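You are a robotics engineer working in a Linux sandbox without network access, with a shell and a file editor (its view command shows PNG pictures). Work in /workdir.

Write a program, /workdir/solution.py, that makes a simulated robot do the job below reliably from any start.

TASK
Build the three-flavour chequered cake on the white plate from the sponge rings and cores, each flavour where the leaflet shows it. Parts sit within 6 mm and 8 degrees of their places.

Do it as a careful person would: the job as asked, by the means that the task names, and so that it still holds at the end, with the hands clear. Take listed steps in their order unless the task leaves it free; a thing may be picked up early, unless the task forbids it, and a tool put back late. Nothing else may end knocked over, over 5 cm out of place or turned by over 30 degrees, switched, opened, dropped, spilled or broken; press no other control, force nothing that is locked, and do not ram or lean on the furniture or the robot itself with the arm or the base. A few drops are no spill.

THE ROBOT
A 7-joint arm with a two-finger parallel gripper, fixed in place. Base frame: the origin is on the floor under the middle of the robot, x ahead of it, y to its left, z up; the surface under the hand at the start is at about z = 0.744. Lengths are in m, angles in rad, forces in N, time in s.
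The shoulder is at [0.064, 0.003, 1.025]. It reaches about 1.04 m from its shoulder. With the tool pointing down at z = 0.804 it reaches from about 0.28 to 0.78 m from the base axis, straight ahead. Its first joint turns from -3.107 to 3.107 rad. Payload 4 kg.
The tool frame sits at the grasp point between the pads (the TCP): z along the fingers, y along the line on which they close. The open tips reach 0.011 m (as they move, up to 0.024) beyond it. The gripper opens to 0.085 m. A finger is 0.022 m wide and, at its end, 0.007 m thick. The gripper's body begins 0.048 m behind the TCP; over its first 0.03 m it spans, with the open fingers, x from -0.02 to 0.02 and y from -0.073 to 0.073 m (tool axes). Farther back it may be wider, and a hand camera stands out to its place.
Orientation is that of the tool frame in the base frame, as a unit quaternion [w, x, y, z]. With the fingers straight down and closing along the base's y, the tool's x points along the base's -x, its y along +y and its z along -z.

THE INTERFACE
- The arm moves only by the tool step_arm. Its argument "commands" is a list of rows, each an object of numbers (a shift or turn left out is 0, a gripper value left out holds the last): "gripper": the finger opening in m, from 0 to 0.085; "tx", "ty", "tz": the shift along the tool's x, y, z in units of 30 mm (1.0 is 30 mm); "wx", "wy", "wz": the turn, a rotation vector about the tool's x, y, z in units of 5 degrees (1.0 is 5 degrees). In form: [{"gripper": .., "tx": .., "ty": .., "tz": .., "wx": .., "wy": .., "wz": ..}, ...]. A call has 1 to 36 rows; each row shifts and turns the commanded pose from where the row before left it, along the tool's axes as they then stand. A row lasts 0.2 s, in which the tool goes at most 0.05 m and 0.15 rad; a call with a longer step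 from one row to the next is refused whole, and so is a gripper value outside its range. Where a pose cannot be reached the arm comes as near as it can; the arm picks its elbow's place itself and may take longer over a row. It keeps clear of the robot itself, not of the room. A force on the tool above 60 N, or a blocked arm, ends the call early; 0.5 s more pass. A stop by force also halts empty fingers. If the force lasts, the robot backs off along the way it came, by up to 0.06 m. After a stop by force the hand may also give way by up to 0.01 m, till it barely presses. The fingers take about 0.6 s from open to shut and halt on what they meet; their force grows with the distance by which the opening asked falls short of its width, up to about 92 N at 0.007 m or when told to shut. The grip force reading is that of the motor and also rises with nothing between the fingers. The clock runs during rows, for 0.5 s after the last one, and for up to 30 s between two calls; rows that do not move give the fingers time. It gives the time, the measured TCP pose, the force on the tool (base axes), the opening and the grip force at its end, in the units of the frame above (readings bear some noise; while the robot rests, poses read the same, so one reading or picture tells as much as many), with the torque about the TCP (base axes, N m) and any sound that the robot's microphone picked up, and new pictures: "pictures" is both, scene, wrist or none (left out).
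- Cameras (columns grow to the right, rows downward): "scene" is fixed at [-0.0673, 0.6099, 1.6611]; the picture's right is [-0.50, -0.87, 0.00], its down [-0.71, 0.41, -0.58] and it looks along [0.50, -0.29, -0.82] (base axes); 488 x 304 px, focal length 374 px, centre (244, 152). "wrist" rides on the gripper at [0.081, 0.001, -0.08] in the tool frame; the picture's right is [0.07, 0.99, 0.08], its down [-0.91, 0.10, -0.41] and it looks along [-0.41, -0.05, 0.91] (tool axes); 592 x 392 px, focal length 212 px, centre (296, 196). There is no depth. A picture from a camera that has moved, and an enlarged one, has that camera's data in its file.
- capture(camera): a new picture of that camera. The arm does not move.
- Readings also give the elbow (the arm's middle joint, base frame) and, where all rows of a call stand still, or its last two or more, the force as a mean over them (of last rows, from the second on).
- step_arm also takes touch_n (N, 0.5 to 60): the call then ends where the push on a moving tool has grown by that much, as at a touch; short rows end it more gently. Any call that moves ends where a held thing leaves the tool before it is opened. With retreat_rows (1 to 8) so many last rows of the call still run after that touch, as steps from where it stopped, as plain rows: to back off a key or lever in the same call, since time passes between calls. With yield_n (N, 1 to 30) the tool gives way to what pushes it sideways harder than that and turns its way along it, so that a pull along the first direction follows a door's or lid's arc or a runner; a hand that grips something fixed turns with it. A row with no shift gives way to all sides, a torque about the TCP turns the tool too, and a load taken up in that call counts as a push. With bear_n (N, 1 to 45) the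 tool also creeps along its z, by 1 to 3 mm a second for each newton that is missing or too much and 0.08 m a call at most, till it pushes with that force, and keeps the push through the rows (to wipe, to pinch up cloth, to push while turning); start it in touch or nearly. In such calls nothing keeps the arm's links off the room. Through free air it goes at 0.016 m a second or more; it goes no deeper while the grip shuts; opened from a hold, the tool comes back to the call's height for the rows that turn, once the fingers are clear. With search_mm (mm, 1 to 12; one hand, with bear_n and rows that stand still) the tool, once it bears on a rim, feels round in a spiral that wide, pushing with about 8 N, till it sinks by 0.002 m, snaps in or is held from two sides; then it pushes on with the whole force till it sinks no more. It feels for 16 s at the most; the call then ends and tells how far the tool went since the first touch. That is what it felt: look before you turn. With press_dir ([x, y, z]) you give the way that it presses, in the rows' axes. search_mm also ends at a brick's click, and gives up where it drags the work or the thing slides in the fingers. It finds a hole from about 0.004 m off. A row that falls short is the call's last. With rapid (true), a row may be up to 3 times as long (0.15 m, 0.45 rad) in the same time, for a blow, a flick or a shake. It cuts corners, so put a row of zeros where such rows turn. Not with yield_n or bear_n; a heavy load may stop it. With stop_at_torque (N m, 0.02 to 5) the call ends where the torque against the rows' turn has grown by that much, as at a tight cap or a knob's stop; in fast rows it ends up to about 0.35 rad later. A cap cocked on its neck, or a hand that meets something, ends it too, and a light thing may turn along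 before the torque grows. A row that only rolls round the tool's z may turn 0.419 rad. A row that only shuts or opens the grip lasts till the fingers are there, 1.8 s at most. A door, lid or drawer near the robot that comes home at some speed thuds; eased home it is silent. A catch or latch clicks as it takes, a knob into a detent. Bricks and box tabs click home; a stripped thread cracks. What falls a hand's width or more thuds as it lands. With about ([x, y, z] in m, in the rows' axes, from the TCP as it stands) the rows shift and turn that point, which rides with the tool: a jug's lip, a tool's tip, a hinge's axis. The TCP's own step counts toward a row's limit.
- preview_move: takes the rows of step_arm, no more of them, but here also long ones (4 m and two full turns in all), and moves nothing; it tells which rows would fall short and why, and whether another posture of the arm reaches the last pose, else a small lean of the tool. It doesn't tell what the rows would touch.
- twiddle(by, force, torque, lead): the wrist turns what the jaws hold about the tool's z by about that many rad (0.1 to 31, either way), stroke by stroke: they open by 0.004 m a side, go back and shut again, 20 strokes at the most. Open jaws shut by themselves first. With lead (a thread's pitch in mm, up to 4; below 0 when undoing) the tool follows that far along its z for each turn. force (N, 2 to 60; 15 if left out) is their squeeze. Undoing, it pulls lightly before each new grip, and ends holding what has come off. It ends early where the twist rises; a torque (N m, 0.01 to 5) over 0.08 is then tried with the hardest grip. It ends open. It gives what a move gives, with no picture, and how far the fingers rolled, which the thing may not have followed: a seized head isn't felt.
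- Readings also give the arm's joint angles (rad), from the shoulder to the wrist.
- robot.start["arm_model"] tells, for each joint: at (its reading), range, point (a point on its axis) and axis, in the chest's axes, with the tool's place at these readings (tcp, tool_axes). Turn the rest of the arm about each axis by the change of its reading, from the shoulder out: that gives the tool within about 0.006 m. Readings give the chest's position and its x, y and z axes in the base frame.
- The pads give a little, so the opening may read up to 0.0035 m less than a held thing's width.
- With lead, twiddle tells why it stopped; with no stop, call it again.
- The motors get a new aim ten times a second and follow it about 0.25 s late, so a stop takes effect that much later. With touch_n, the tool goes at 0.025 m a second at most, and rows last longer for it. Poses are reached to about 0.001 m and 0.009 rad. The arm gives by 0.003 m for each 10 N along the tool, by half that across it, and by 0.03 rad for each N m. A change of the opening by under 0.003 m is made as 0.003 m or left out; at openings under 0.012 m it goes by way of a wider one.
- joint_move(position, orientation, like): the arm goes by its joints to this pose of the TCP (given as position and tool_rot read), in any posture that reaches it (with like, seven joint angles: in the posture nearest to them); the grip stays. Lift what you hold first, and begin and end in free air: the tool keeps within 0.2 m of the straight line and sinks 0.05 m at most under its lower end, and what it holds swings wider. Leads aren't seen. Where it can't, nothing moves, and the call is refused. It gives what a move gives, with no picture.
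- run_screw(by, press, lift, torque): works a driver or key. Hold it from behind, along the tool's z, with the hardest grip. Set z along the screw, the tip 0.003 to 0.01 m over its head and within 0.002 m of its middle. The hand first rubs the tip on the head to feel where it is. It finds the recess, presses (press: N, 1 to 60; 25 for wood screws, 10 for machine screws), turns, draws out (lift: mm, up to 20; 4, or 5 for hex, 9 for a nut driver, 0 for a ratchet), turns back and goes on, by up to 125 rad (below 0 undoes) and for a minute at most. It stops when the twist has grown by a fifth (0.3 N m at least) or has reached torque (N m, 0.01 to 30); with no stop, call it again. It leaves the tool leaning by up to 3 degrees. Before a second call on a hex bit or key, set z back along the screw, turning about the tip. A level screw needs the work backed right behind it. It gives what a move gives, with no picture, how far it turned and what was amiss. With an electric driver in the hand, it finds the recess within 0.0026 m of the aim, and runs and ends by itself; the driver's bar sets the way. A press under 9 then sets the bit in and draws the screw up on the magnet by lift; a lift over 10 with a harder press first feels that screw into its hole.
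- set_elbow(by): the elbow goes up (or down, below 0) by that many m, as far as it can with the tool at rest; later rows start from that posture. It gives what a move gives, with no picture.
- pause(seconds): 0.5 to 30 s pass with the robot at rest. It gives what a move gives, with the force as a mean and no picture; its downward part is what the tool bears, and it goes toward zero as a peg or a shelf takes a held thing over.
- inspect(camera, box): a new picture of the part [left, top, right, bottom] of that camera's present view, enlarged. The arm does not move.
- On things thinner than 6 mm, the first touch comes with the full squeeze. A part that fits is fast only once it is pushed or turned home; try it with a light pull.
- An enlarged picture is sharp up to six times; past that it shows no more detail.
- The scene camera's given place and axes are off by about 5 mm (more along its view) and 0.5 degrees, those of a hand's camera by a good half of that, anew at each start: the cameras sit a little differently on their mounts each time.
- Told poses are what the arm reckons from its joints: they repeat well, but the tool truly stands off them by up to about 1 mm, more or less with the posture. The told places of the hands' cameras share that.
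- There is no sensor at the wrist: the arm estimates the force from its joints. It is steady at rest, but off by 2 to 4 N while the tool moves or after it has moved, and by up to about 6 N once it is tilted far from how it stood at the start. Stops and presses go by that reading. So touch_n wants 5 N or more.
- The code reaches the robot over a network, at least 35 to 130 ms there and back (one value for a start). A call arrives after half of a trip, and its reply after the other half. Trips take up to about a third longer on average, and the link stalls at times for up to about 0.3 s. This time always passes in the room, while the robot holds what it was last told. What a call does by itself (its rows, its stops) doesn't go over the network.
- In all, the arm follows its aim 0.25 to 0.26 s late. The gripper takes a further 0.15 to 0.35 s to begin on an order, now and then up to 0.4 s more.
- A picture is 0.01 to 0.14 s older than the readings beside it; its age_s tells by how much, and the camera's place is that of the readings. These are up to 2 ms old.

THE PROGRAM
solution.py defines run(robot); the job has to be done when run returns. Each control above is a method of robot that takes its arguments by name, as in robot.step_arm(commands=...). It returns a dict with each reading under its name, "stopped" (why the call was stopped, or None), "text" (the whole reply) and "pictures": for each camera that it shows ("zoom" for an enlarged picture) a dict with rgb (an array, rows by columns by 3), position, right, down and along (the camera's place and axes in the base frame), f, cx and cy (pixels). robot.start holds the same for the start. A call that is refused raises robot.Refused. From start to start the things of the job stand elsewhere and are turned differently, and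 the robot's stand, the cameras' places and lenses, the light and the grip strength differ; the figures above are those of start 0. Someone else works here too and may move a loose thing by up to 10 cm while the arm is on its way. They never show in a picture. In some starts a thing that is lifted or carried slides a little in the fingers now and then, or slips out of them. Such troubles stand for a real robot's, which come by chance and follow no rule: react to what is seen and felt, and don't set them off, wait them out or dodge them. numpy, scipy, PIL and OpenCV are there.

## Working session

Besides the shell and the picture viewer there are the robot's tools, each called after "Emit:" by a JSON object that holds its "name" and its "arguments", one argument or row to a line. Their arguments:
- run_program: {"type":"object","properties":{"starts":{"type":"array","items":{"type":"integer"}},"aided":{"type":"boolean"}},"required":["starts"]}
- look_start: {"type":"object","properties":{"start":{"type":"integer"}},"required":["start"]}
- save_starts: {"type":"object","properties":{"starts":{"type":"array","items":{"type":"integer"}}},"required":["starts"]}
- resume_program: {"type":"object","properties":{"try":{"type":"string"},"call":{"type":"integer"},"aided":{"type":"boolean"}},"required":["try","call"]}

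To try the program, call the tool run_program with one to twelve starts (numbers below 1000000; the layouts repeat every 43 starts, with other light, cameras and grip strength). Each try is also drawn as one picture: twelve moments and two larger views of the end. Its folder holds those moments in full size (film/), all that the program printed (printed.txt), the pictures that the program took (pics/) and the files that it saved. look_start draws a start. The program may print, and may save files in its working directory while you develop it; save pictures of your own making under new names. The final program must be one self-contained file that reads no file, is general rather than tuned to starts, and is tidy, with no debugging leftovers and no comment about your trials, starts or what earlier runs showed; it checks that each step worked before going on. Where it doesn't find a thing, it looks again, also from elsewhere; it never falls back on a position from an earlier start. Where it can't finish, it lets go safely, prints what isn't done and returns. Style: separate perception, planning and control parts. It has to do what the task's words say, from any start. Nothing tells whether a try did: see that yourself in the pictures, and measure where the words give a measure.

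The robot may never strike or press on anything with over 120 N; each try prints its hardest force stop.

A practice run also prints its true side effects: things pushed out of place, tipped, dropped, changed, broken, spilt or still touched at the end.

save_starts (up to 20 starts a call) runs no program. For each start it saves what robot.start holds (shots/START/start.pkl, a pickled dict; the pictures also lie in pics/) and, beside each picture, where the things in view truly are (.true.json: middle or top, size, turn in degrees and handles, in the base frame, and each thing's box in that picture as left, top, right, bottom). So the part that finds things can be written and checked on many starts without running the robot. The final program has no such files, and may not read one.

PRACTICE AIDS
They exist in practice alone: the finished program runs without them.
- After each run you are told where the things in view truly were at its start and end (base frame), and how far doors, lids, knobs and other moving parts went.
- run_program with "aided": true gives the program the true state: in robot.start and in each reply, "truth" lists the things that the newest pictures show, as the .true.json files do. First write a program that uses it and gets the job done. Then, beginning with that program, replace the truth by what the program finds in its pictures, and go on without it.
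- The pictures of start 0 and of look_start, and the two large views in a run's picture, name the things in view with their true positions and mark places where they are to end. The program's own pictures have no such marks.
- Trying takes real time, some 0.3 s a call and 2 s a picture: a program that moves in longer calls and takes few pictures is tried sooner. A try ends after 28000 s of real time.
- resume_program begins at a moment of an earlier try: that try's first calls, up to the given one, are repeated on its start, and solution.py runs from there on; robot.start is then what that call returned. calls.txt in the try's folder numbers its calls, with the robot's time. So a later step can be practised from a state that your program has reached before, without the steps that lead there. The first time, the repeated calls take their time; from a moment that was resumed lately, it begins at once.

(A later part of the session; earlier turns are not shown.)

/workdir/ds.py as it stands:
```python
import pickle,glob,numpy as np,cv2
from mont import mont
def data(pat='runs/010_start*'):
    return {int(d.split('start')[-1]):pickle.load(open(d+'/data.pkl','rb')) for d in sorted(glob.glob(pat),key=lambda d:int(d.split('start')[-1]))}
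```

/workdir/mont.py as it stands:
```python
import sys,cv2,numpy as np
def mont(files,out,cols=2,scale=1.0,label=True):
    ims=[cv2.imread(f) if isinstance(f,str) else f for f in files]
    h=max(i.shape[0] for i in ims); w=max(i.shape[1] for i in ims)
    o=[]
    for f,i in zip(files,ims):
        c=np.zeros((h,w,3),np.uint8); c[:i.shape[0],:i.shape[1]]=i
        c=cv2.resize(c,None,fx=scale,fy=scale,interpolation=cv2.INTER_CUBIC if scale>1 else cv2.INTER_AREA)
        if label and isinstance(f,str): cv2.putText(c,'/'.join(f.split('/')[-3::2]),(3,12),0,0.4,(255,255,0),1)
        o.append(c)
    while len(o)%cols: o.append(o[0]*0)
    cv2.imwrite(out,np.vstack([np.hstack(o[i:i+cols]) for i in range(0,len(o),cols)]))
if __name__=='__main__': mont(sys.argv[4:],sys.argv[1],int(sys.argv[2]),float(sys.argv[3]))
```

View /workdir/v/a.png

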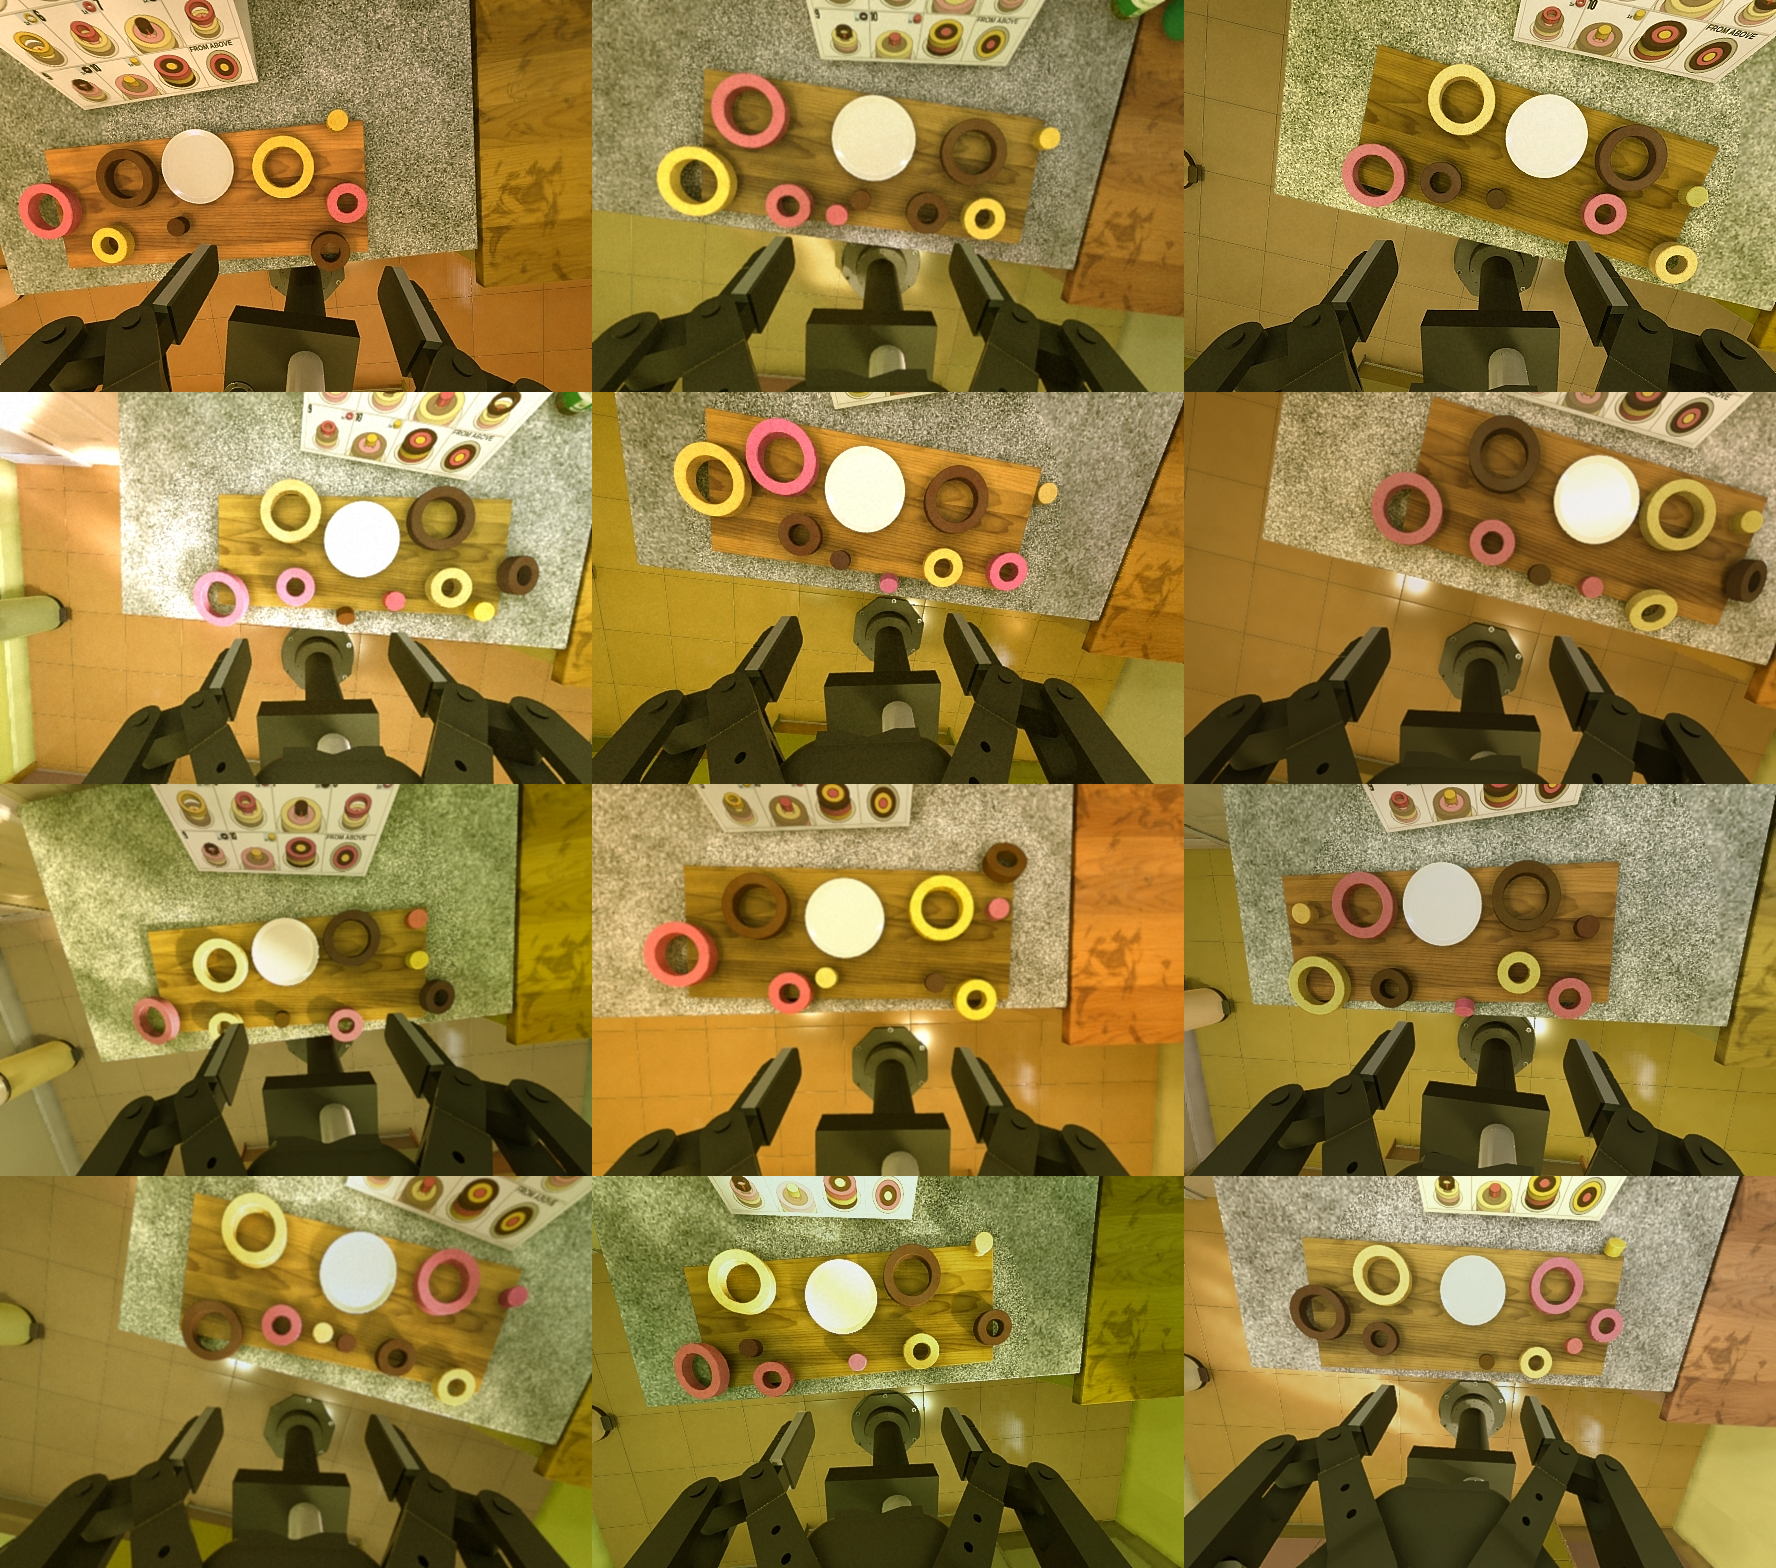

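```bash
cd /workdir && python3 -c "
from ds import *
D=data()
T=D[27][-1]['truth']
for k,v in T.items(): print(v)
print({k:(v if k!='rgb' else v.shape) for k,v in D[0][2]['pic'].items()})
print(D[0][0]['read'].keys())
print(D[0][0]['read']['arm_model'])
print(D[0][5]['read']['text'])
"; cat runs/009_start*/printed.txt | cut -c1-220 | head -60
```

```text
{'name': 'cake plate', 'centre': [0.66, 0.054, 0.763], 'size': [0.159, 0.159, 0.013], 'yaw': -103.0, 'tilt': 0, 'foot_top_z': [0.756, 0.769]}
{'name': 'large cocoa sponge ring', 'centre': [0.572, 0.418, 0.768], 'size': [0.127, 0.127, 0.023], 'yaw': -135.0, 'tilt': 0, 'foot_top_z': [0.756, 0.78]}
{'name': 'small cherry sponge ring', 'centre': [0.612, -0.292, 0.768], 'size': [0.084, 0.082, 0.023], 'yaw': -52.0, 'tilt': 0, 'foot_top_z': [0.756, 0.78]}
{'name': 'lemon sponge core', 'centre': [0.796, -0.278, 0.76], 'size': [0.041, 0.04, 0.023], 'yaw': 16.0, 'tilt': 39, 'foot_top_z': [0.736, 0.783]}
{'name': 'large cherry sponge ring', 'centre': [0.69, -0.147, 0.768], 'size': [0.127, 0.127, 0.023], 'yaw': 99.0, 'tilt': 0, 'foot_top_z': [0.756, 0.78]}
{'name': 'small lemon sponge ring', 'centre': [0.5, -0.127, 0.768], 'size': [0.084, 0.082, 0.023], 'yaw': -12.0, 'tilt': 0, 'foot_top_z': [0.756, 0.78]}
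{'name': 'cocoa sponge core', 'centre': [0.49, 0.003, 0.768], 'size': [0.041, 0.04, 0.023], 'yaw': 130.0, 'tilt': 0, 'foot_top_z': [0.756, 0.78]}
{'name': 'large lemon sponge ring', 'centre': [0.67, 0.268, 0.768], 'size': [0.127, 0.127, 0.023], 'yaw': 96.0, 'tilt': 0, 'foot_top_z': [0.756, 0.78]}
{'name': 'small cocoa sponge ring', 'centre': [0.525, 0.275, 0.768], 'size': [0.084, 0.082, 0.023], 'yaw': 122.0, 'tilt': 0, 'foot_top_z': [0.756, 0.78]}
{'name': 'cherry sponge core', 'centre': [0.553, -0.22, 0.768], 'size': [0.041, 0.04, 0.023], 'yaw': -38.0, 'tilt': 0, 'foot_top_z': [0.756, 0.78]}
{'name': 'olive work board', 'centre': [0.609, 0.064, 0.748], 'size': [0.77, 0.306, 0.018], 'yaw': -87.0, 'tilt': 0, 'foot_top_z': [0.739, 0.756]}
{'name': 'cake leaflet', 'centre': [0.937, -0.02, 0.871], 'size': [0.42, 0.193, 0.265], 'yaw': -86.0, 'tilt': 0, 'foot_top_z': [0.739, 1.004]}
{'name': 'lid', 'centre': [1.055, -0.433, 0.859], 'size': [0.067, 0.066, 0.013], 'yaw': -66.0, 'tilt': 0, 'foot_top_z': [0.852, 0.865]}
{'name': 'jar of green olives', 'centre': [1.055, -0.433, 0.8], 'size': [0.078, 0.078, 0.123], 'yaw': -66.0, 'tilt': 0, 'foot_top_z': [0.739, 0.862]}
{'position': array([0.575, 0.049, 1.249]), 'right': array([ 0.0942, -0.994 , -0.056 ]), 'down': array([-0.9874, -0.1006,  0.122 ]), 'along': array([-0.1269,  0.0437, -0.9909]), 'f': 211.6, 'cx': 296.0, 'cy': 196.0, 'age_s': 0.097, 'rgb': (392, 592, 3)}
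dict_keys(['stopped', 'text', 'time', 'position', 'tool_rot', 'wrist_force', 'wrist_torque', 'gripper_width', 'finger_force', 'joint angles', 'elbow', 'chest position', 'chest axes', 'arm_model'])
{'at': [2.21988, -0.73426, 1.3816, 1.50063, 0.73269, 1.74899, 2.39773], 'range': [[-3.05433, 3.05433], [-2.19911, 2.19911], [-3.05433, 3.05433], [0.03491, 2.53073], [-3.05433, 3.05433], [-2.04204, 2.04204], [-3.05433, 3.05433]], 'point': [[0.06, 0.0, -0.1284], [0.0643, 0.0032, 0.0], [0.1546, -0.1052, 0.1562], [0.236, -0.2145, 0.3166], [0.3833, -0.0728, 0.3578], [0.4599, -0.0021, 0.3767], [0.4599, -0.002, 0.2092]], 'axis': [[0.0, 0.0, 1.0], [-0.7967, -0.6044, 0.0], [-0.4049, 0.5337, -0.7424], [-0.5906, 0.4672, 0.658], [-0.7247, -0.6657, -0.1778], [-0.6764, 0.7365, -0.0003], [-0.0006, -0.0002, 1.0]], 'slides': [False, False, False, False, False, False, False], 'tcp': [0.46, -0.0019, 0.0672], 'tool_axes': [[-1.0, 0.0009, -0.0006], [0.0009, 1.0, 0.0002], [0.0006, 0.0002, -1.0]]}
time: 12.2
position: [0.5247, 0.2986, 1.0388]
tool_rot: [0.0, 0.84, 0.001, 0.543]
wrist_force: [0.1, 1.6, -1.3]
mean force: [-0.03, 1.57, -1.33]
wrist_torque: [-0.06, -0.36, -0.14]
gripper_width: 0.0852
finger_force: 0.0
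joint angles: [0.815, 0.403, -0.265, 2.091, 1.751, 1.011, -2.395]
elbow: [0.176, 0.1151, 1.4122]
joints allow a turn about the tool's z of: [0.698, -5.411]
chest position: [-0.0002, -0.0002, 1.0248]
chest axes: [[1.0, 0.0, 0.0], [0.0, 1.0, 0.0], [0.0, 0.0, 1.0]]
scale 0.9709723626558815
RES --- small lemon sponge ring 0.026535958248818853
move [0.35   0.498  0.8509] err [-0.2  0.1  2.2] rot [-0.04  0.25 -0.04] None [0.1, -0.2, 1.0] 0.0144 0.1 [0.853, 0.838, -0.365, 1.272, 0.298, 1.084, 1.283] []
move [0.35   0.498  0.8209] err [-1.3  0.3  0. ] rot [-0.04  0.25 -0.04] None [-0.1, 0.1, 0.1] 0.0144 0.0 [0.859, 0.88, -0.354, 1.306, 0.314, 1.012, 1.267] []
move [0.35   0.498  0.8209] err [0.2 0.7 0.1] rot [ 0.04 -0.25  0.07] None [-0.3, 0.1, -0.1] 0.0144 0.1 [0.864, 0.88, -0.349, 1.3, 0.321, 1.016, 1.264] []
move [0.35   0.498  0.7909] err [-0.4 -0.5  0.1] rot [ 0.04 -0.25  0.07] None [-0.5, 0.2, 0.1] 0.0144 0.2 [0.867, 0.92, -0.339, 1.328, 0.335, 0.951, 1.251] []
grip 0.0174 0.0172 0.0 [-0.9, 0.7, 0.2] None 14.9 ['mean force: [-0.83, 0.6, 0.27]']
move [0.35   0.498  0.7989] err [ 0.5 -0.2  0.2] rot [ 0.03  0.11 -0.08] None [0.1, 1.0, -0.8] 0.0172 0.1 [0.86, 0.909, -0.347, 1.319, 0.33, 0.967, 1.26] []
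RES dw -9.2 e -0.2 F 0.0 None None [0. 0. 8.] 0
move [0.35   0.498  0.7909] err [-0.3  0.4 -0.2] rot [ 0.01 -0.36  0.07] None [0.0, 0.5, -0.7] 0.0172 0.0 [0.869, 0.922, -0.339, 1.323, 0.337, 0.955, 1.248] []
grip 0.0204 0.02 0.0 [0.1, 0.4, 0.6] None 18.2 ['mean force: [0.15, 0.45, 0.38]']
move [0.35   0.498  0.7989] err [ 0.8 -0.3  0.2] rot [0.07 0.22 0.07] None [0.5, -0.1, -0.5] 0.02 0.0 [0.857, 0.909, -0.349, 1.319, 0.33, 0.967, 1.26] []
RES dw -6.1 e -0.4 F 0.0 None None [0. 0. 8.] 1
move [0.35   0.498  0.7909] err [-0.5  0.   0.1] rot [0.07 0.22 0.07] None [1.2, 0.8, 0.2] 0.02 0.0 [0.86, 0.922, -0.346, 1.326, 0.333, 0.951, 1.255] []
grip 0.0235 0.0241 0.1 [0.6, 0.7, 0.3] None 21.5 ['mean force: [0.87, 0.6, 0.35]']
move [0.35   0.498  0.7989] err [ 0.3  0.  -0.5] rot [ 0.07  0.22 -0.04] None [0.9, 0.2, -1.4] 0.0241 0.1 [0.859, 0.913, -0.349, 1.318, 0.33, 0.969, 1.258] []
RES dw -3.1 e 0.6 F 0.1 None None [0. 0. 7.] 1
move [0.35   0.498  0.7909] err [0.1 0.  0.1] rot [ 0.07  0.22 -0.04] None [1.0, -1.0, 0.5] 0.0241 0.1 [0.859, 0.923, -0.347, 1.323, 0.333, 0.955, 1.257] []
grip 0.0265 0.0272 0.0 [1.1, -0.6, 0.0] None 24.9 ['mean force: [1.03, -0.68, 0.15]']
move [0.35   0.498  0.7989] err [-0.3  0.2 -0.3] rot [-0.07 -0.22  0.07] None [0.5, -0.1, -0.9] 0.0272 0.1 [0.864, 0.911, -0.346, 1.319, 0.335, 0.969, 1.251] []
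RES dw 0.0 e 0.7 F 0.0 None None [0. 0. 8.] 1
move [0.35   0.498  0.7909] err [ 0.2 -0.4  0.4] rot [-0.07 -0.22  0.07] None [0.8, -0.6, -0.6] 0.0272 0.1 [0.878, 0.916, -0.318, 1.325, 0.314, 0.949, 1.265] []
grip 0.0296 0.0304 0.0 [0.3, -0.2, -0.7] None 27.8 ['mean force: [0.38, -0.36, -0.77]']
move [0.35   0.498  0.7989] err [-0.5  0.8 -0.5] rot [-0.07 -0.22  0.07] None [-0.4, -0.7, -1.6] 0.0304 0.0 [0.878, 0.908, -0.321, 1.318, 0.311, 0.965, 1.267] []
RES dw 3.1 e 0.8 F 0.0 None None [0. 1. 8.] 1
move [0.35   0.498  0.7909] err [ 0.3 -0.7 -0.4] rot [-0.04  0.25  0.07] None [0.6, 0.6, -0.2] 0.0304 0.2 [0.867, 0.918, -0.325, 1.326, 0.311, 0.948, 1.272] []
grip 0.0327 0.0304 0.0 [0.5, 0.6, 0.5] None 31.2 ['mean force: [0.48, 0.5, 0.27]']
move [0.35   0.498  0.7989] err [0.3 0.3 3. ] rot [-0.14 -0.07  0.07] None [1.0, 0.3, 3.0] 0.0335 0.0 [0.874, 0.901, -0.325, 1.323, 0.312, 0.965, 1.269] []
RES dw 6.1 e -2.3 F 0.0 None None [0. 0. 0.] 0
move [0.35   0.498  0.7909] err [ 1.4  2.9 10.4] rot [-0.36 -0.01 -0.04] stopped in row 3: the force on the tool passed its limit at 60 N (the readings are from after the stop); the commanded pose is now the measured one
grip 0.0165 0.0168 0.2 [0.7, -0.1, 0.7] None 36.2 ['mean force: [1.03, -0.14, 2.7]', 'stops so far: 1, the hardest at 60 N']
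move [0.35   0.498  0.8509] err [-0.1 -0.8  0.3] rot [-0.22  0.07  0.07] None [0.9, -0.2, 0.4] 0.0172 0.0 [0.862, 0.834, -0.349, 1.283, 0.295, 1.07, 1.285] ['stops so far: 1, the hardest at 60 N']
RES --- large lemon sponge ring 0.07407997801608175
move [0.574  0.104  0.8417] err [1.  1.3 1.3] rot [ 0.09 -0.07 -0.28] None [0.4, 0.0, 1.1] 0.0624 0.1 [0.091, 0.728, -0.182, 1.499, 0.15, 0.932, 1.436] ['stops so far: 1, the hardest at 60 N']
move [0.574  0.104  0.8117] err [-0.4  0.2  0.3] rot [0.   0.   0.29] None [1.0, -0.8, -0.5] 0.0624 0.0 [0.094, 0.77, -0.175, 1.534, 0.161, 0.852, 1.421] ['stops so far: 1, the hardest at 60 N']
move [0.574  0.104  0.8117] err [ 0.6 -0.3  0.1] rot [ 0.    0.   -0.28] None [0.9, -0.2, 0.0] 0.0624 0.1 [0.091, 0.771, -0.176, 1.531, 0.162, 0.853, 1.428] ['stops so far: 1, the hardest at 60 N']
move [0.574  0.104  0.7817] err [ 0.  -0.3  1. ] rot [ 0.01 -0.16  0.13] None [0.3, 0.6, 3.6] 0.062 0.0 [0.098, 0.819, -0.168, 1.552, 0.175, 0.787, 1.412] ['stops so far: 1, the hardest at 60 N']
grip 0.0649 0.0647 0.2 [0.3, 0.6, 3.0] None 45.5 ['mean force: [0.06, 0.68, 3.42]', 'stops so far: 1, the hardest at 60 N']
move [0.574  0.104  0.7897] err [-0.4  0.3 -1.7] rot [ 0.01 -0.16  0.13] None [0.0, 0.8, -1.7] 0.0647 0.0 [0.098, 0.808, -0.169, 1.55, 0.173, 0.798, 1.41] ['stops so far: 1, the hardest at 60 N']
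RES dw -9.2 e -0.2 F 0.2 None None [0. 0. 6.] 0
move [0.574  0.104  0.7817] err [0.5 0.  0.5] rot [ 0.01 -0.16 -0.28] None [0.8, 0.4, -0.7] 0.0647 0.1 [0.096, 0.819, -0.169, 1.552, 0.176, 0.785, 1.417] ['stops so far: 1, the hardest at 60 N']
grip 0.068 0.0676 0.1 [0.8, 0.2, -1.1] None 48.9 ['mean force: [0.71, 0.23, -0.9]', 'stops so far: 1, the hardest at 60 N']
move [0.574  0.104  0.7897] err [-0.3 -0.9  0.6] rot [-0.35  0.29  0.13] None [1.1, 0.4, -1.9] 0.0676 0.0 [0.087, 0.801, -0.176, 1.555, 0.169, 0.794, 1.417] ['stops so far: 1, the hardest at 60 N']
RES dw -6.1 e -0.4 F 0.1 None None [ 0. -1.  9.] 0
move [0.574  0.104  0.7817] err [-0.2  0.9  0.1] rot [ 0.09 -0.07  0.13] None [1.7, 0.4, -1.1] 0.0676 0.1 [0.099, 0.82, -0.169, 1.55, 0.176, 0.787, 1.408] ['stops so far: 1, the hardest at 60 N']
grip 0.071 0.0716 0.1 [1.7, 0.3, -1.9] None 52.5 ['mean force: [1.65, 0.27, -1.43]', 'stops so far: 1, the hardest at 60 N']
move [0.574  0.104  0.7897] err [ 0.1 -0.1  0. ] rot [0.16 0.01 0.13] None [0.9, 0.0, -2.3] 0.0716 0.0 [0.094, 0.808, -0.173, 1.545, 0.175, 0.806, 1.412] ['stops so far: 1, the hardest at 60 N']
RES dw -3.1 e 0.6 F 0.1 None None [0. 0. 9.] 0
move [0.574  0.104  0.7817] err [ 0.  -0.3  0.2] rot [ 0.16  0.01 -0.28] None [0.0, -0.2, -1.5] 0.0716 0.0 [0.094, 0.82, -0.173, 1.55, 0.18, 0.789, 1.415] ['stops so far: 1, the hardest at 60 N']
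grip 0.0741 0.0747 0.1 [0.1, -0.3, -1.5] None 56.4 ['mean force: [0.1, -0.28, -1.44]', 'stops so far: 1, the hardest at 60 N']
move [0.574  0.104  0.7897] err [ 0.2 -0.4 -0.1] rot [-0.19  0.31  0.13] None [0.7, 0.0, -0.6] 0.0747 0.0 [0.086, 0.806, -0.178, 1.552, 0.173, 0.798, 1.415] ['stops so far: 1, the hardest at 60 N']
RES dw 0.0 e 0.6 F 0.1 None None [ 1. -1.  8.] 0
move [0.574  0.104  0.7817] err [0.1 0.5 0.1] rot [ 0.18 -0.15  0.13] None [0.7, -0.4, 0.0] 0.0747 0.0 [0.096, 0.822, -0.171, 1.548, 0.178, 0.791, 1.407] ['stops so far: 1, the hardest at 60 N']
grip 0.0771 0.0776 0.0 [0.3, -0.1, 0.0] None 59.9 ['mean force: [0.33, -0.25, 0.26]', 'stops so far: 1, the hardest at 60 N']
move [0.574  0.104  0.7897] err [0.  0.1 0. ] rot [ 0.18 -0.15  0.13] None [0.5, -0.4, -1.3] 0.0776 0.2 [0.094, 0.808, -0.175, 1.545, 0.176, 0.808, 1.408] ['stops so far: 1, the hardest at 60 N']
RES dw 3.1 e 0.5 F 0.0 None None [0. 0. 9.] 0
move [0.574  0.104  0.7817] err [ 0.  -0.6  0.1] rot [-0.1   0.23  0.13] None [0.7, -0.1, -0.1] 0.0776 0.0 [0.087, 0.819, -0.178, 1.555, 0.176, 0.78, 1.412] ['stops so far: 1, the hardest at 60 N']
grip 0.0802 0.0813 0.0 [0.3, 0.2, 0.8] None 63.7 ['mean force: [0.56, 0.02, 0.61]', 'stops so far: 1, the hardest at 60 N']
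move [0.574  0.104  0.7897] err [1. 0. 2.] rot [-0.09  0.07 -0.12] None [0.6, -1.0, 3.4] 0.0813 0.0 [0.089, 0.805, -0.18, 1.545, 0.178, 0.806, 1.414] ['stops so far: 1, the hardest at 60 N']
RES dw 6.1 e 1.1 F 0.0 None None [ 1. -1.  0.] 0
```

```bash
cd /workdir && ls runs; ls runs/009_start*/pics | head -60; python3 -c "
from ds import *
D=data()
o=[]
for s in (7,27):
    for e in D[s]:
        if e['tag'].startswith('near') : o.append(e['pic']['rgb'][:,:,::-1].copy())
mont(o,'v/a.png',3,1.0)
"
```

```text
003_start0
004_start0
005_start0
006_start0
006_start10
006_start9
007_start0
008_start0
008_start9
009_start0
009_start19
010_start0
010_start1
010_start11
010_start12
010_start14
010_start16
010_start17
010_start22
010_start27
010_start3
010_start5
010_start7
runs/009_start0/pics:
000_scene.json
000_scene.png
000_wrist.json
000_wrist.png
003_wrist.json
003_wrist.png
009_wrist.json
009_wrist.png
013_wrist.json
013_wrist.png
016_wrist.json
016_wrist.png
020_wrist.json
020_wrist.png
024_wrist.json
024_wrist.png
027_wrist.json
027_wrist.png
031_wrist.json
031_wrist.png
032_wrist.json
032_wrist.png
038_wrist.json
038_wrist.png
042_wrist.json
042_wrist.png
046_wrist.json
046_wrist.png
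049_wrist.json
049_wrist.png
053_wrist.json
053_wrist.png
057_wrist.json
057_wrist.png
060_wrist.json
060_wrist.png

runs/009_start19/pics:
000_scene.json
000_scene.png
000_wrist.json
000_wrist.png
003_wrist.json
003_wrist.png
009_wrist.json
009_wrist.png
013_wrist.json
013_wrist.png
016_wrist.json
016_wrist.png
020_wrist.json
020_wrist.png
024_wrist.json
024_wrist.png
027_wrist.json
027_wrist.png
031_wrist.json
031_wrist.png
032_wrist.json
```

View /workdir/v/a.png

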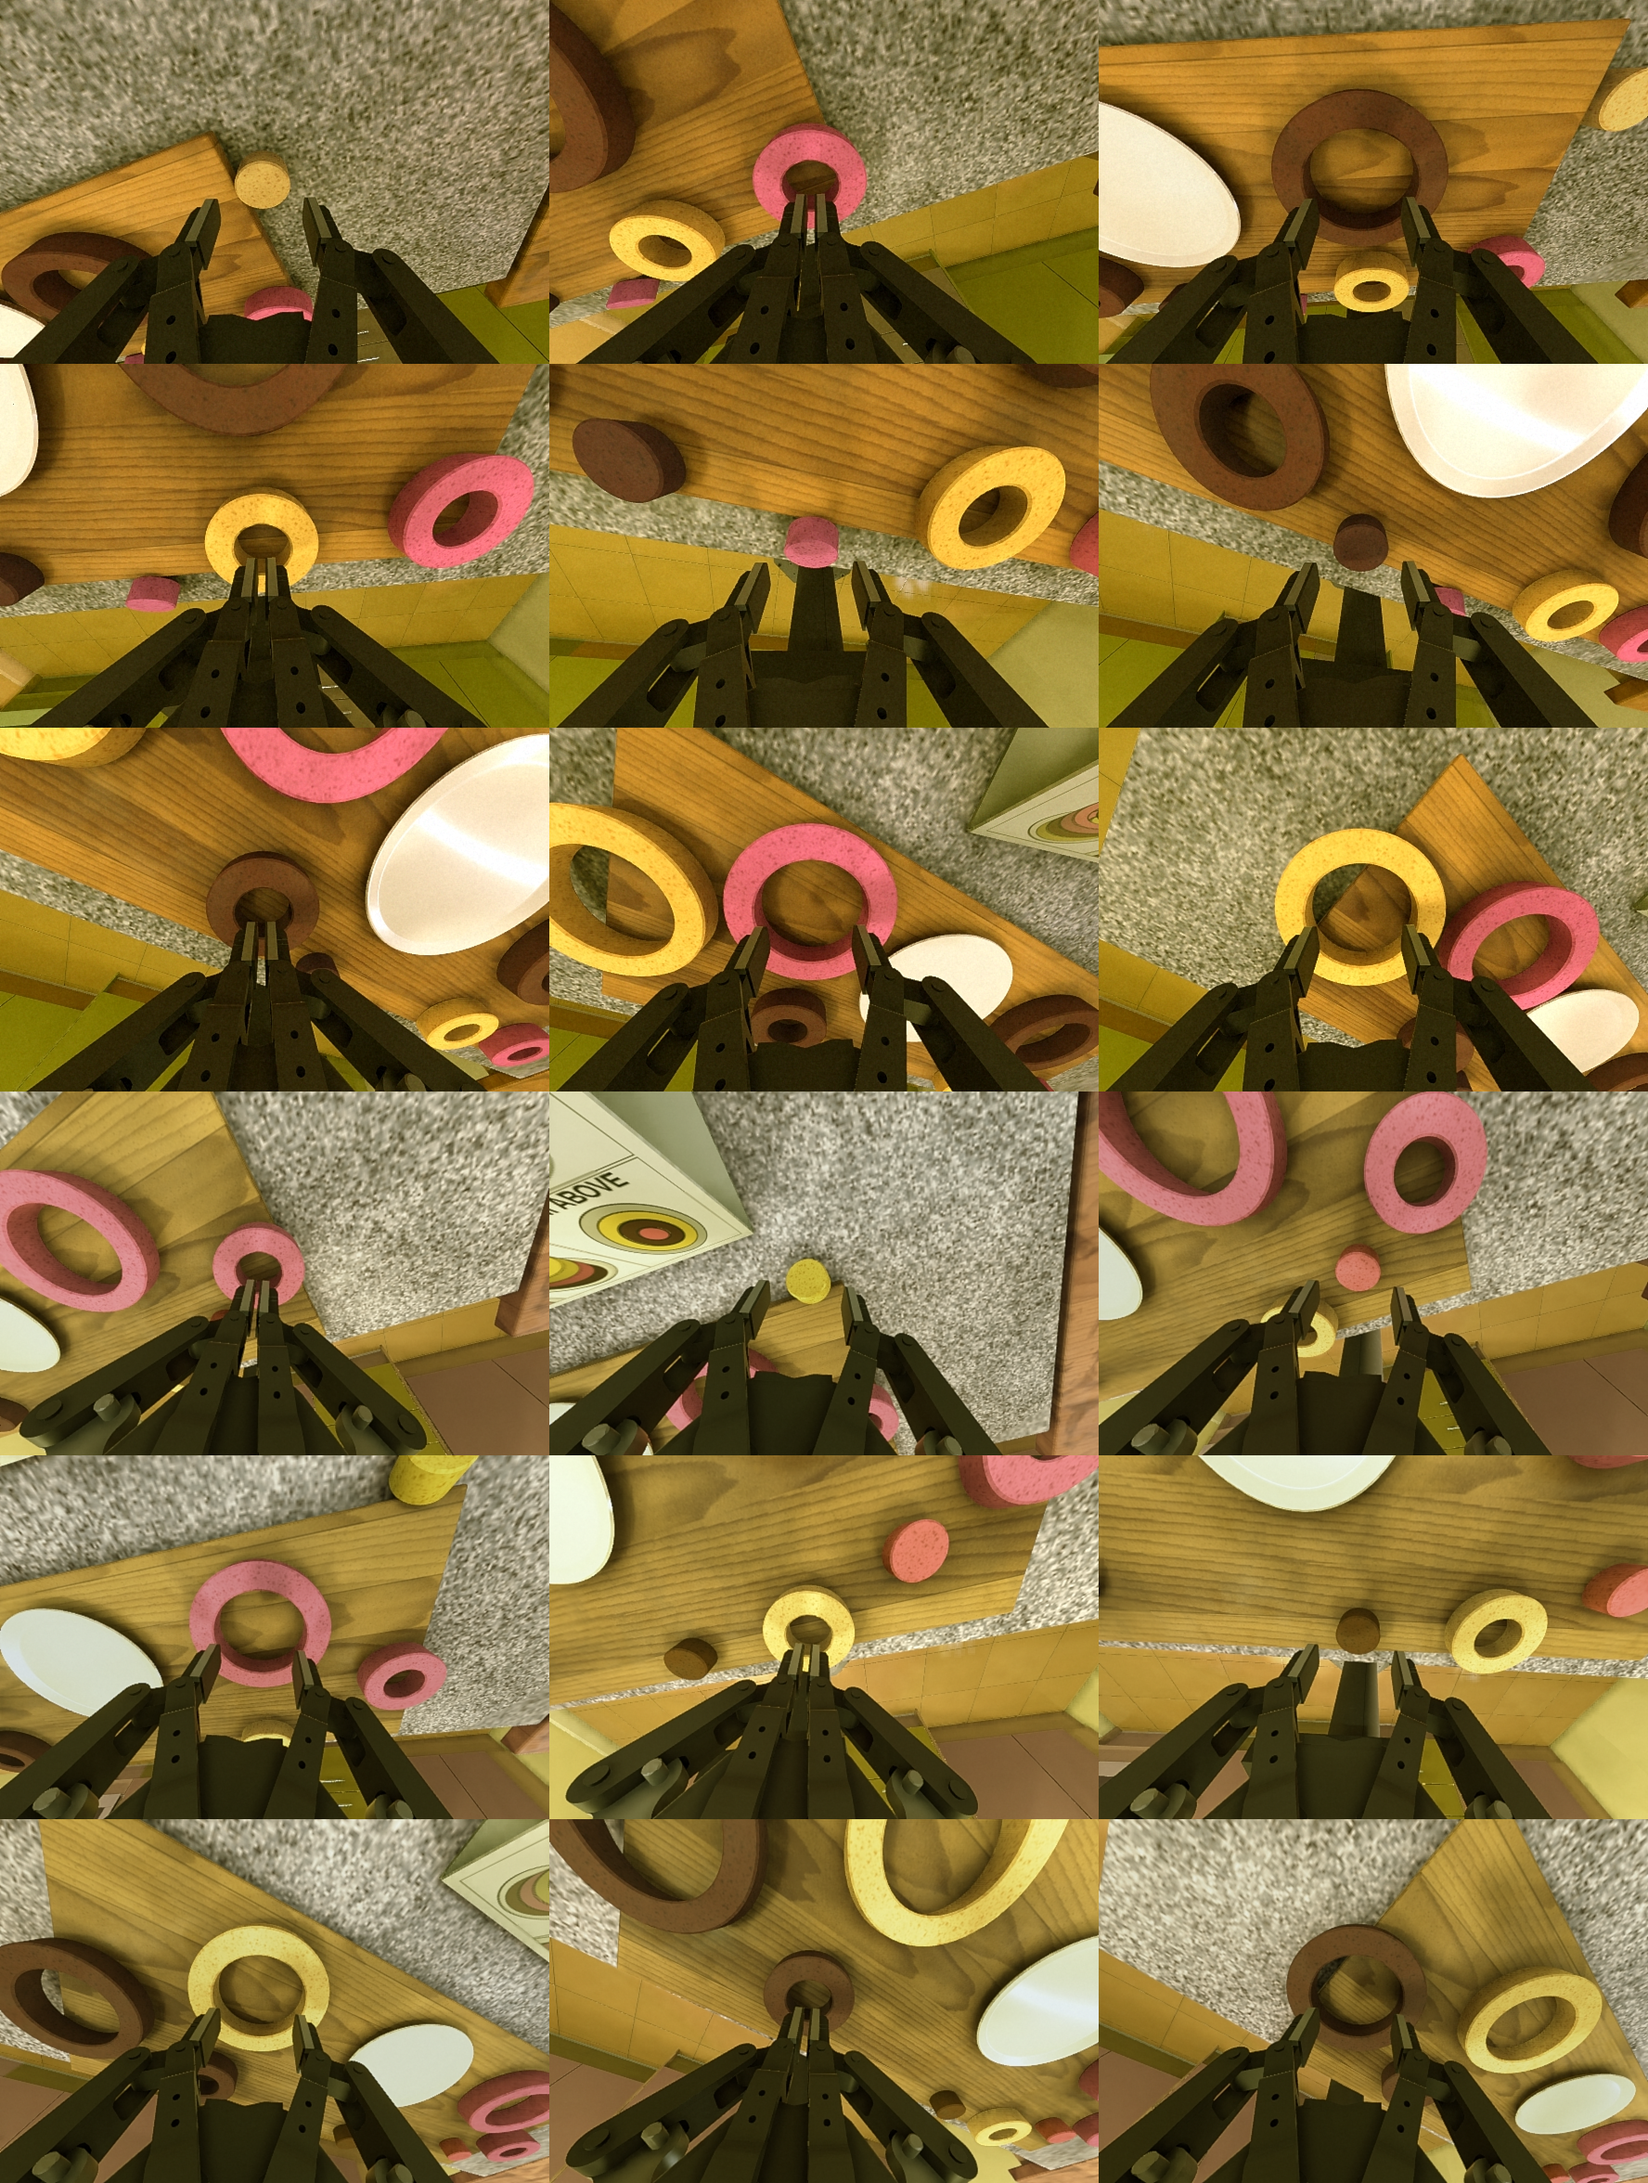

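```bash
cd /workdir && mkdir -p src && cat > src/x_base.py <<'EOF'
import pickle
import numpy as np, cv2
from scipy.spatial.transform import Rotation
UP=np.array([0,0,1.])
def turn(v): return Rotation.from_rotvec(v).as_matrix()
def unit(v): return v/np.linalg.norm(v,axis=-1,keepdims=True)
def swing(a,b):
    c=np.cross(a,b); n=np.linalg.norm(c)
    return c*(np.arctan2(n,a@b)/n if n>1e-9 else 0)
def upright(heading): return turn(UP*heading)@np.diag([1.,-1,-1])
def orientation(heading,lean=0,towards=0): return turn(lean*np.array([np.sin(towards),-np.cos(towards),0]))@upright(heading)
def azimuth(p): return np.arctan2(p[1],p[0]-0.06)
def split(p,R):
    lean=swing(-UP,R[:,2]); x=turn(-lean)@R[:,0]; az=azimuth(p)
    return np.r_[p,lean,az+(np.arctan2(x[1],x[0])-az+np.pi)%(2*np.pi)-np.pi]
def join(v): return v[:3],turn(v[3:6])@upright(v[6])
def tip(w): return 0.0105+np.sqrt(0.0572**2-(w/2-0.005)**2)-0.0432
def lean_for(p,heading=None):
    d=p-np.array([0.06,0,1.025]); az=azimuth(p)
    for l in np.radians(np.arange(0,60,2)):
        R=orientation(az if heading is None else heading,l,az)
        if np.linalg.norm(d-0.3095*R[:,2])<0.72: return R
KNOWN=['time','position','tool_rot','wrist_force','wrist_torque','gripper_width','finger_force','joint angles','elbow','chest position','chest axes',"joints allow a turn about the tool's z of",'mean force']
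class Arm:
    def __init__(s,robot):
        s.robot=robot; s.T={}; s.D=[]; s.note(robot.start); s.sync()
    def note(s,r):
        s.reading=r; s.T.update({t['name']:t for t in r.get('truth',[])})
    @property
    def pose(s):
        w,x,y,z=s.reading['tool_rot']
        return np.array(s.reading['position'],float),Rotation.from_quat([x,y,z,w]).as_matrix()
    def sync(s): s.aim=s.pose
    def home(s):
        R=orientation(0,0.3); x,y,z,w=Rotation.from_matrix(R).as_quat()
        s.note(s.robot.joint_move(position=[0.52,0.05,1.15],orientation=[w,x,y,z],like=[0.1,0.3,0,1.3,0,1.2,0])); s.sync()
    def move(s,p,R=None,opening=None,speed=0.2,settle=1,**kw):
        R=s.aim[1] if R is None else R
        a,b=split(*s.aim),split(np.array(p,float),R); d=b-a
        n=max(np.linalg.norm(d[:3])/(0.2*speed),(np.linalg.norm(d[3:6])+abs(d[6]))/0.13)
        n=int(np.ceil(n))+1
        wgt=np.minimum(1,np.minimum(np.arange(n)+1,n-np.arange(n))/2); ts=np.cumsum(wgt)/wgt.sum()
        rows=[]
        for t in ts:
            q,Q=join(a+t*d); p0,R0=s.aim
            v=np.r_[R0.T@(q-p0)/0.03,np.degrees(Rotation.from_matrix(R0.T@Q).as_rotvec())/5]
            rows.append(dict(zip(('tx','ty','tz','wx','wy','wz'),map(float,v)))); s.aim=q,Q
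        if opening is not None: rows[0]['gripper']=float(opening)
        rows+=[{}]*settle
        while rows:
            s.note(s.robot.step_arm(commands=rows[:36],**kw)); rows=rows[36:]
            if s.reading['stopped'] or 'out of reach' in s.reading['text']: s.sync(); break
        r=s.reading
        print('move',np.round(p,4),'err',((s.pose[0]-p)*1000).round(1),'rot',np.degrees(Rotation.from_matrix(R.T@s.pose[1]).as_rotvec()).round(2),r['wrist_force'],r['gripper_width'],r['finger_force'],r['time'],[l for l in r['text'].split('\n') if l.split(':')[0] not in KNOWN])
        return not r['stopped']
    def grip(s,w,n=2):
        s.note(s.robot.step_arm(commands=[dict(gripper=float(w))]+[{}]*(n-1))); r=s.reading
        if r['stopped']: s.sync()
        print('grip',round(w,4),r['gripper_width'],r['finger_force'],r['wrist_force'],r['time'],[l for l in r['text'].split('\n') if l.split(':')[0] not in KNOWN])
        return not r['stopped']
    def shot(s,tag):
        r=s.robot.capture(camera='wrist'); s.T.update({t['name']:t for t in r.get('truth',[])})
        s.D.append(dict(tag=tag,cam='wrist',pic=r['pictures']['wrist'],truth=dict(s.T),read={k:v for k,v in s.reading.items() if k not in('pictures','truth')}))
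    def c(s,n): return np.array(s.T[n]['centre'])
EOF
cat src/x_base.py > solution.py; cat >> solution.py <<'EOF'
def run(robot):
    a=Arm(robot); a.home(); a.shot('over')
    s=a.T['cake plate']['size'][0]/0.172; h=0.025*s
    for kind,Ri in (('small',0.02375),('large',0.04675)):
        n=min([n for n in a.T if n.startswith(kind) and a.T[n]['tilt']==0],key=lambda n:np.linalg.norm(a.c(n)-a.c('olive work board')))
        w0=2*(np.sqrt((Ri*s)**2-0.011**2)-0.007); wi=max(0.0,w0-0.022)
        for depth in (0.008,0.013,0.018):
            for dw in (-0.016,-0.012,-0.008,-0.004,0.0,0.003):
                c=a.c(n); R=lean_for(c); w=w0+dw
                if a.T[n]['tilt']>3: break
                g=c+UP*(h/2-depth+tip(w))
                a.move(c+UP*0.06,R,opening=wi)
                a.move(g,speed=0.06)
                a.grip(w)
                a.move(g+UP*0.012,speed=0.05); c1=a.c(n); t1=a.T[n]['tilt']
                z=[dict(tz=-1.3),dict(tz=1.3),{},dict(tz=-1.3),dict(tx=1.3),dict(tx=-1.3),dict(ty=1.3),dict(ty=-1.3),{},{},{},{},{},{},{},{},dict(tz=0.65),dict(tz=0.65)]
                if c1[2]-c[2]>0.005: a.note(robot.step_arm(commands=z))
                if a.reading['stopped']: a.sync()
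                a.shot('held '+n); c2=a.c(n)
                print('RES',kind,'s %.3f depth %.0f dw %.0f w %.1f'%(s,depth*1e3,dw*1e3,a.reading['gripper_width']*1e3),((c1-c)*1e3).round(),t1,((c2-c)*1e3).round(),a.T[n]['tilt'],a.reading['stopped'])
                a.move(g+UP*max(0.001,0.012-(c2-c)[2]),speed=0.03)
                a.grip(wi)
                a.move(c+UP*0.06,speed=0.1)
    pickle.dump(a.D,open('data.pkl','wb'))
    print(' '*2000)
EOF
```

```text
(no output)
```

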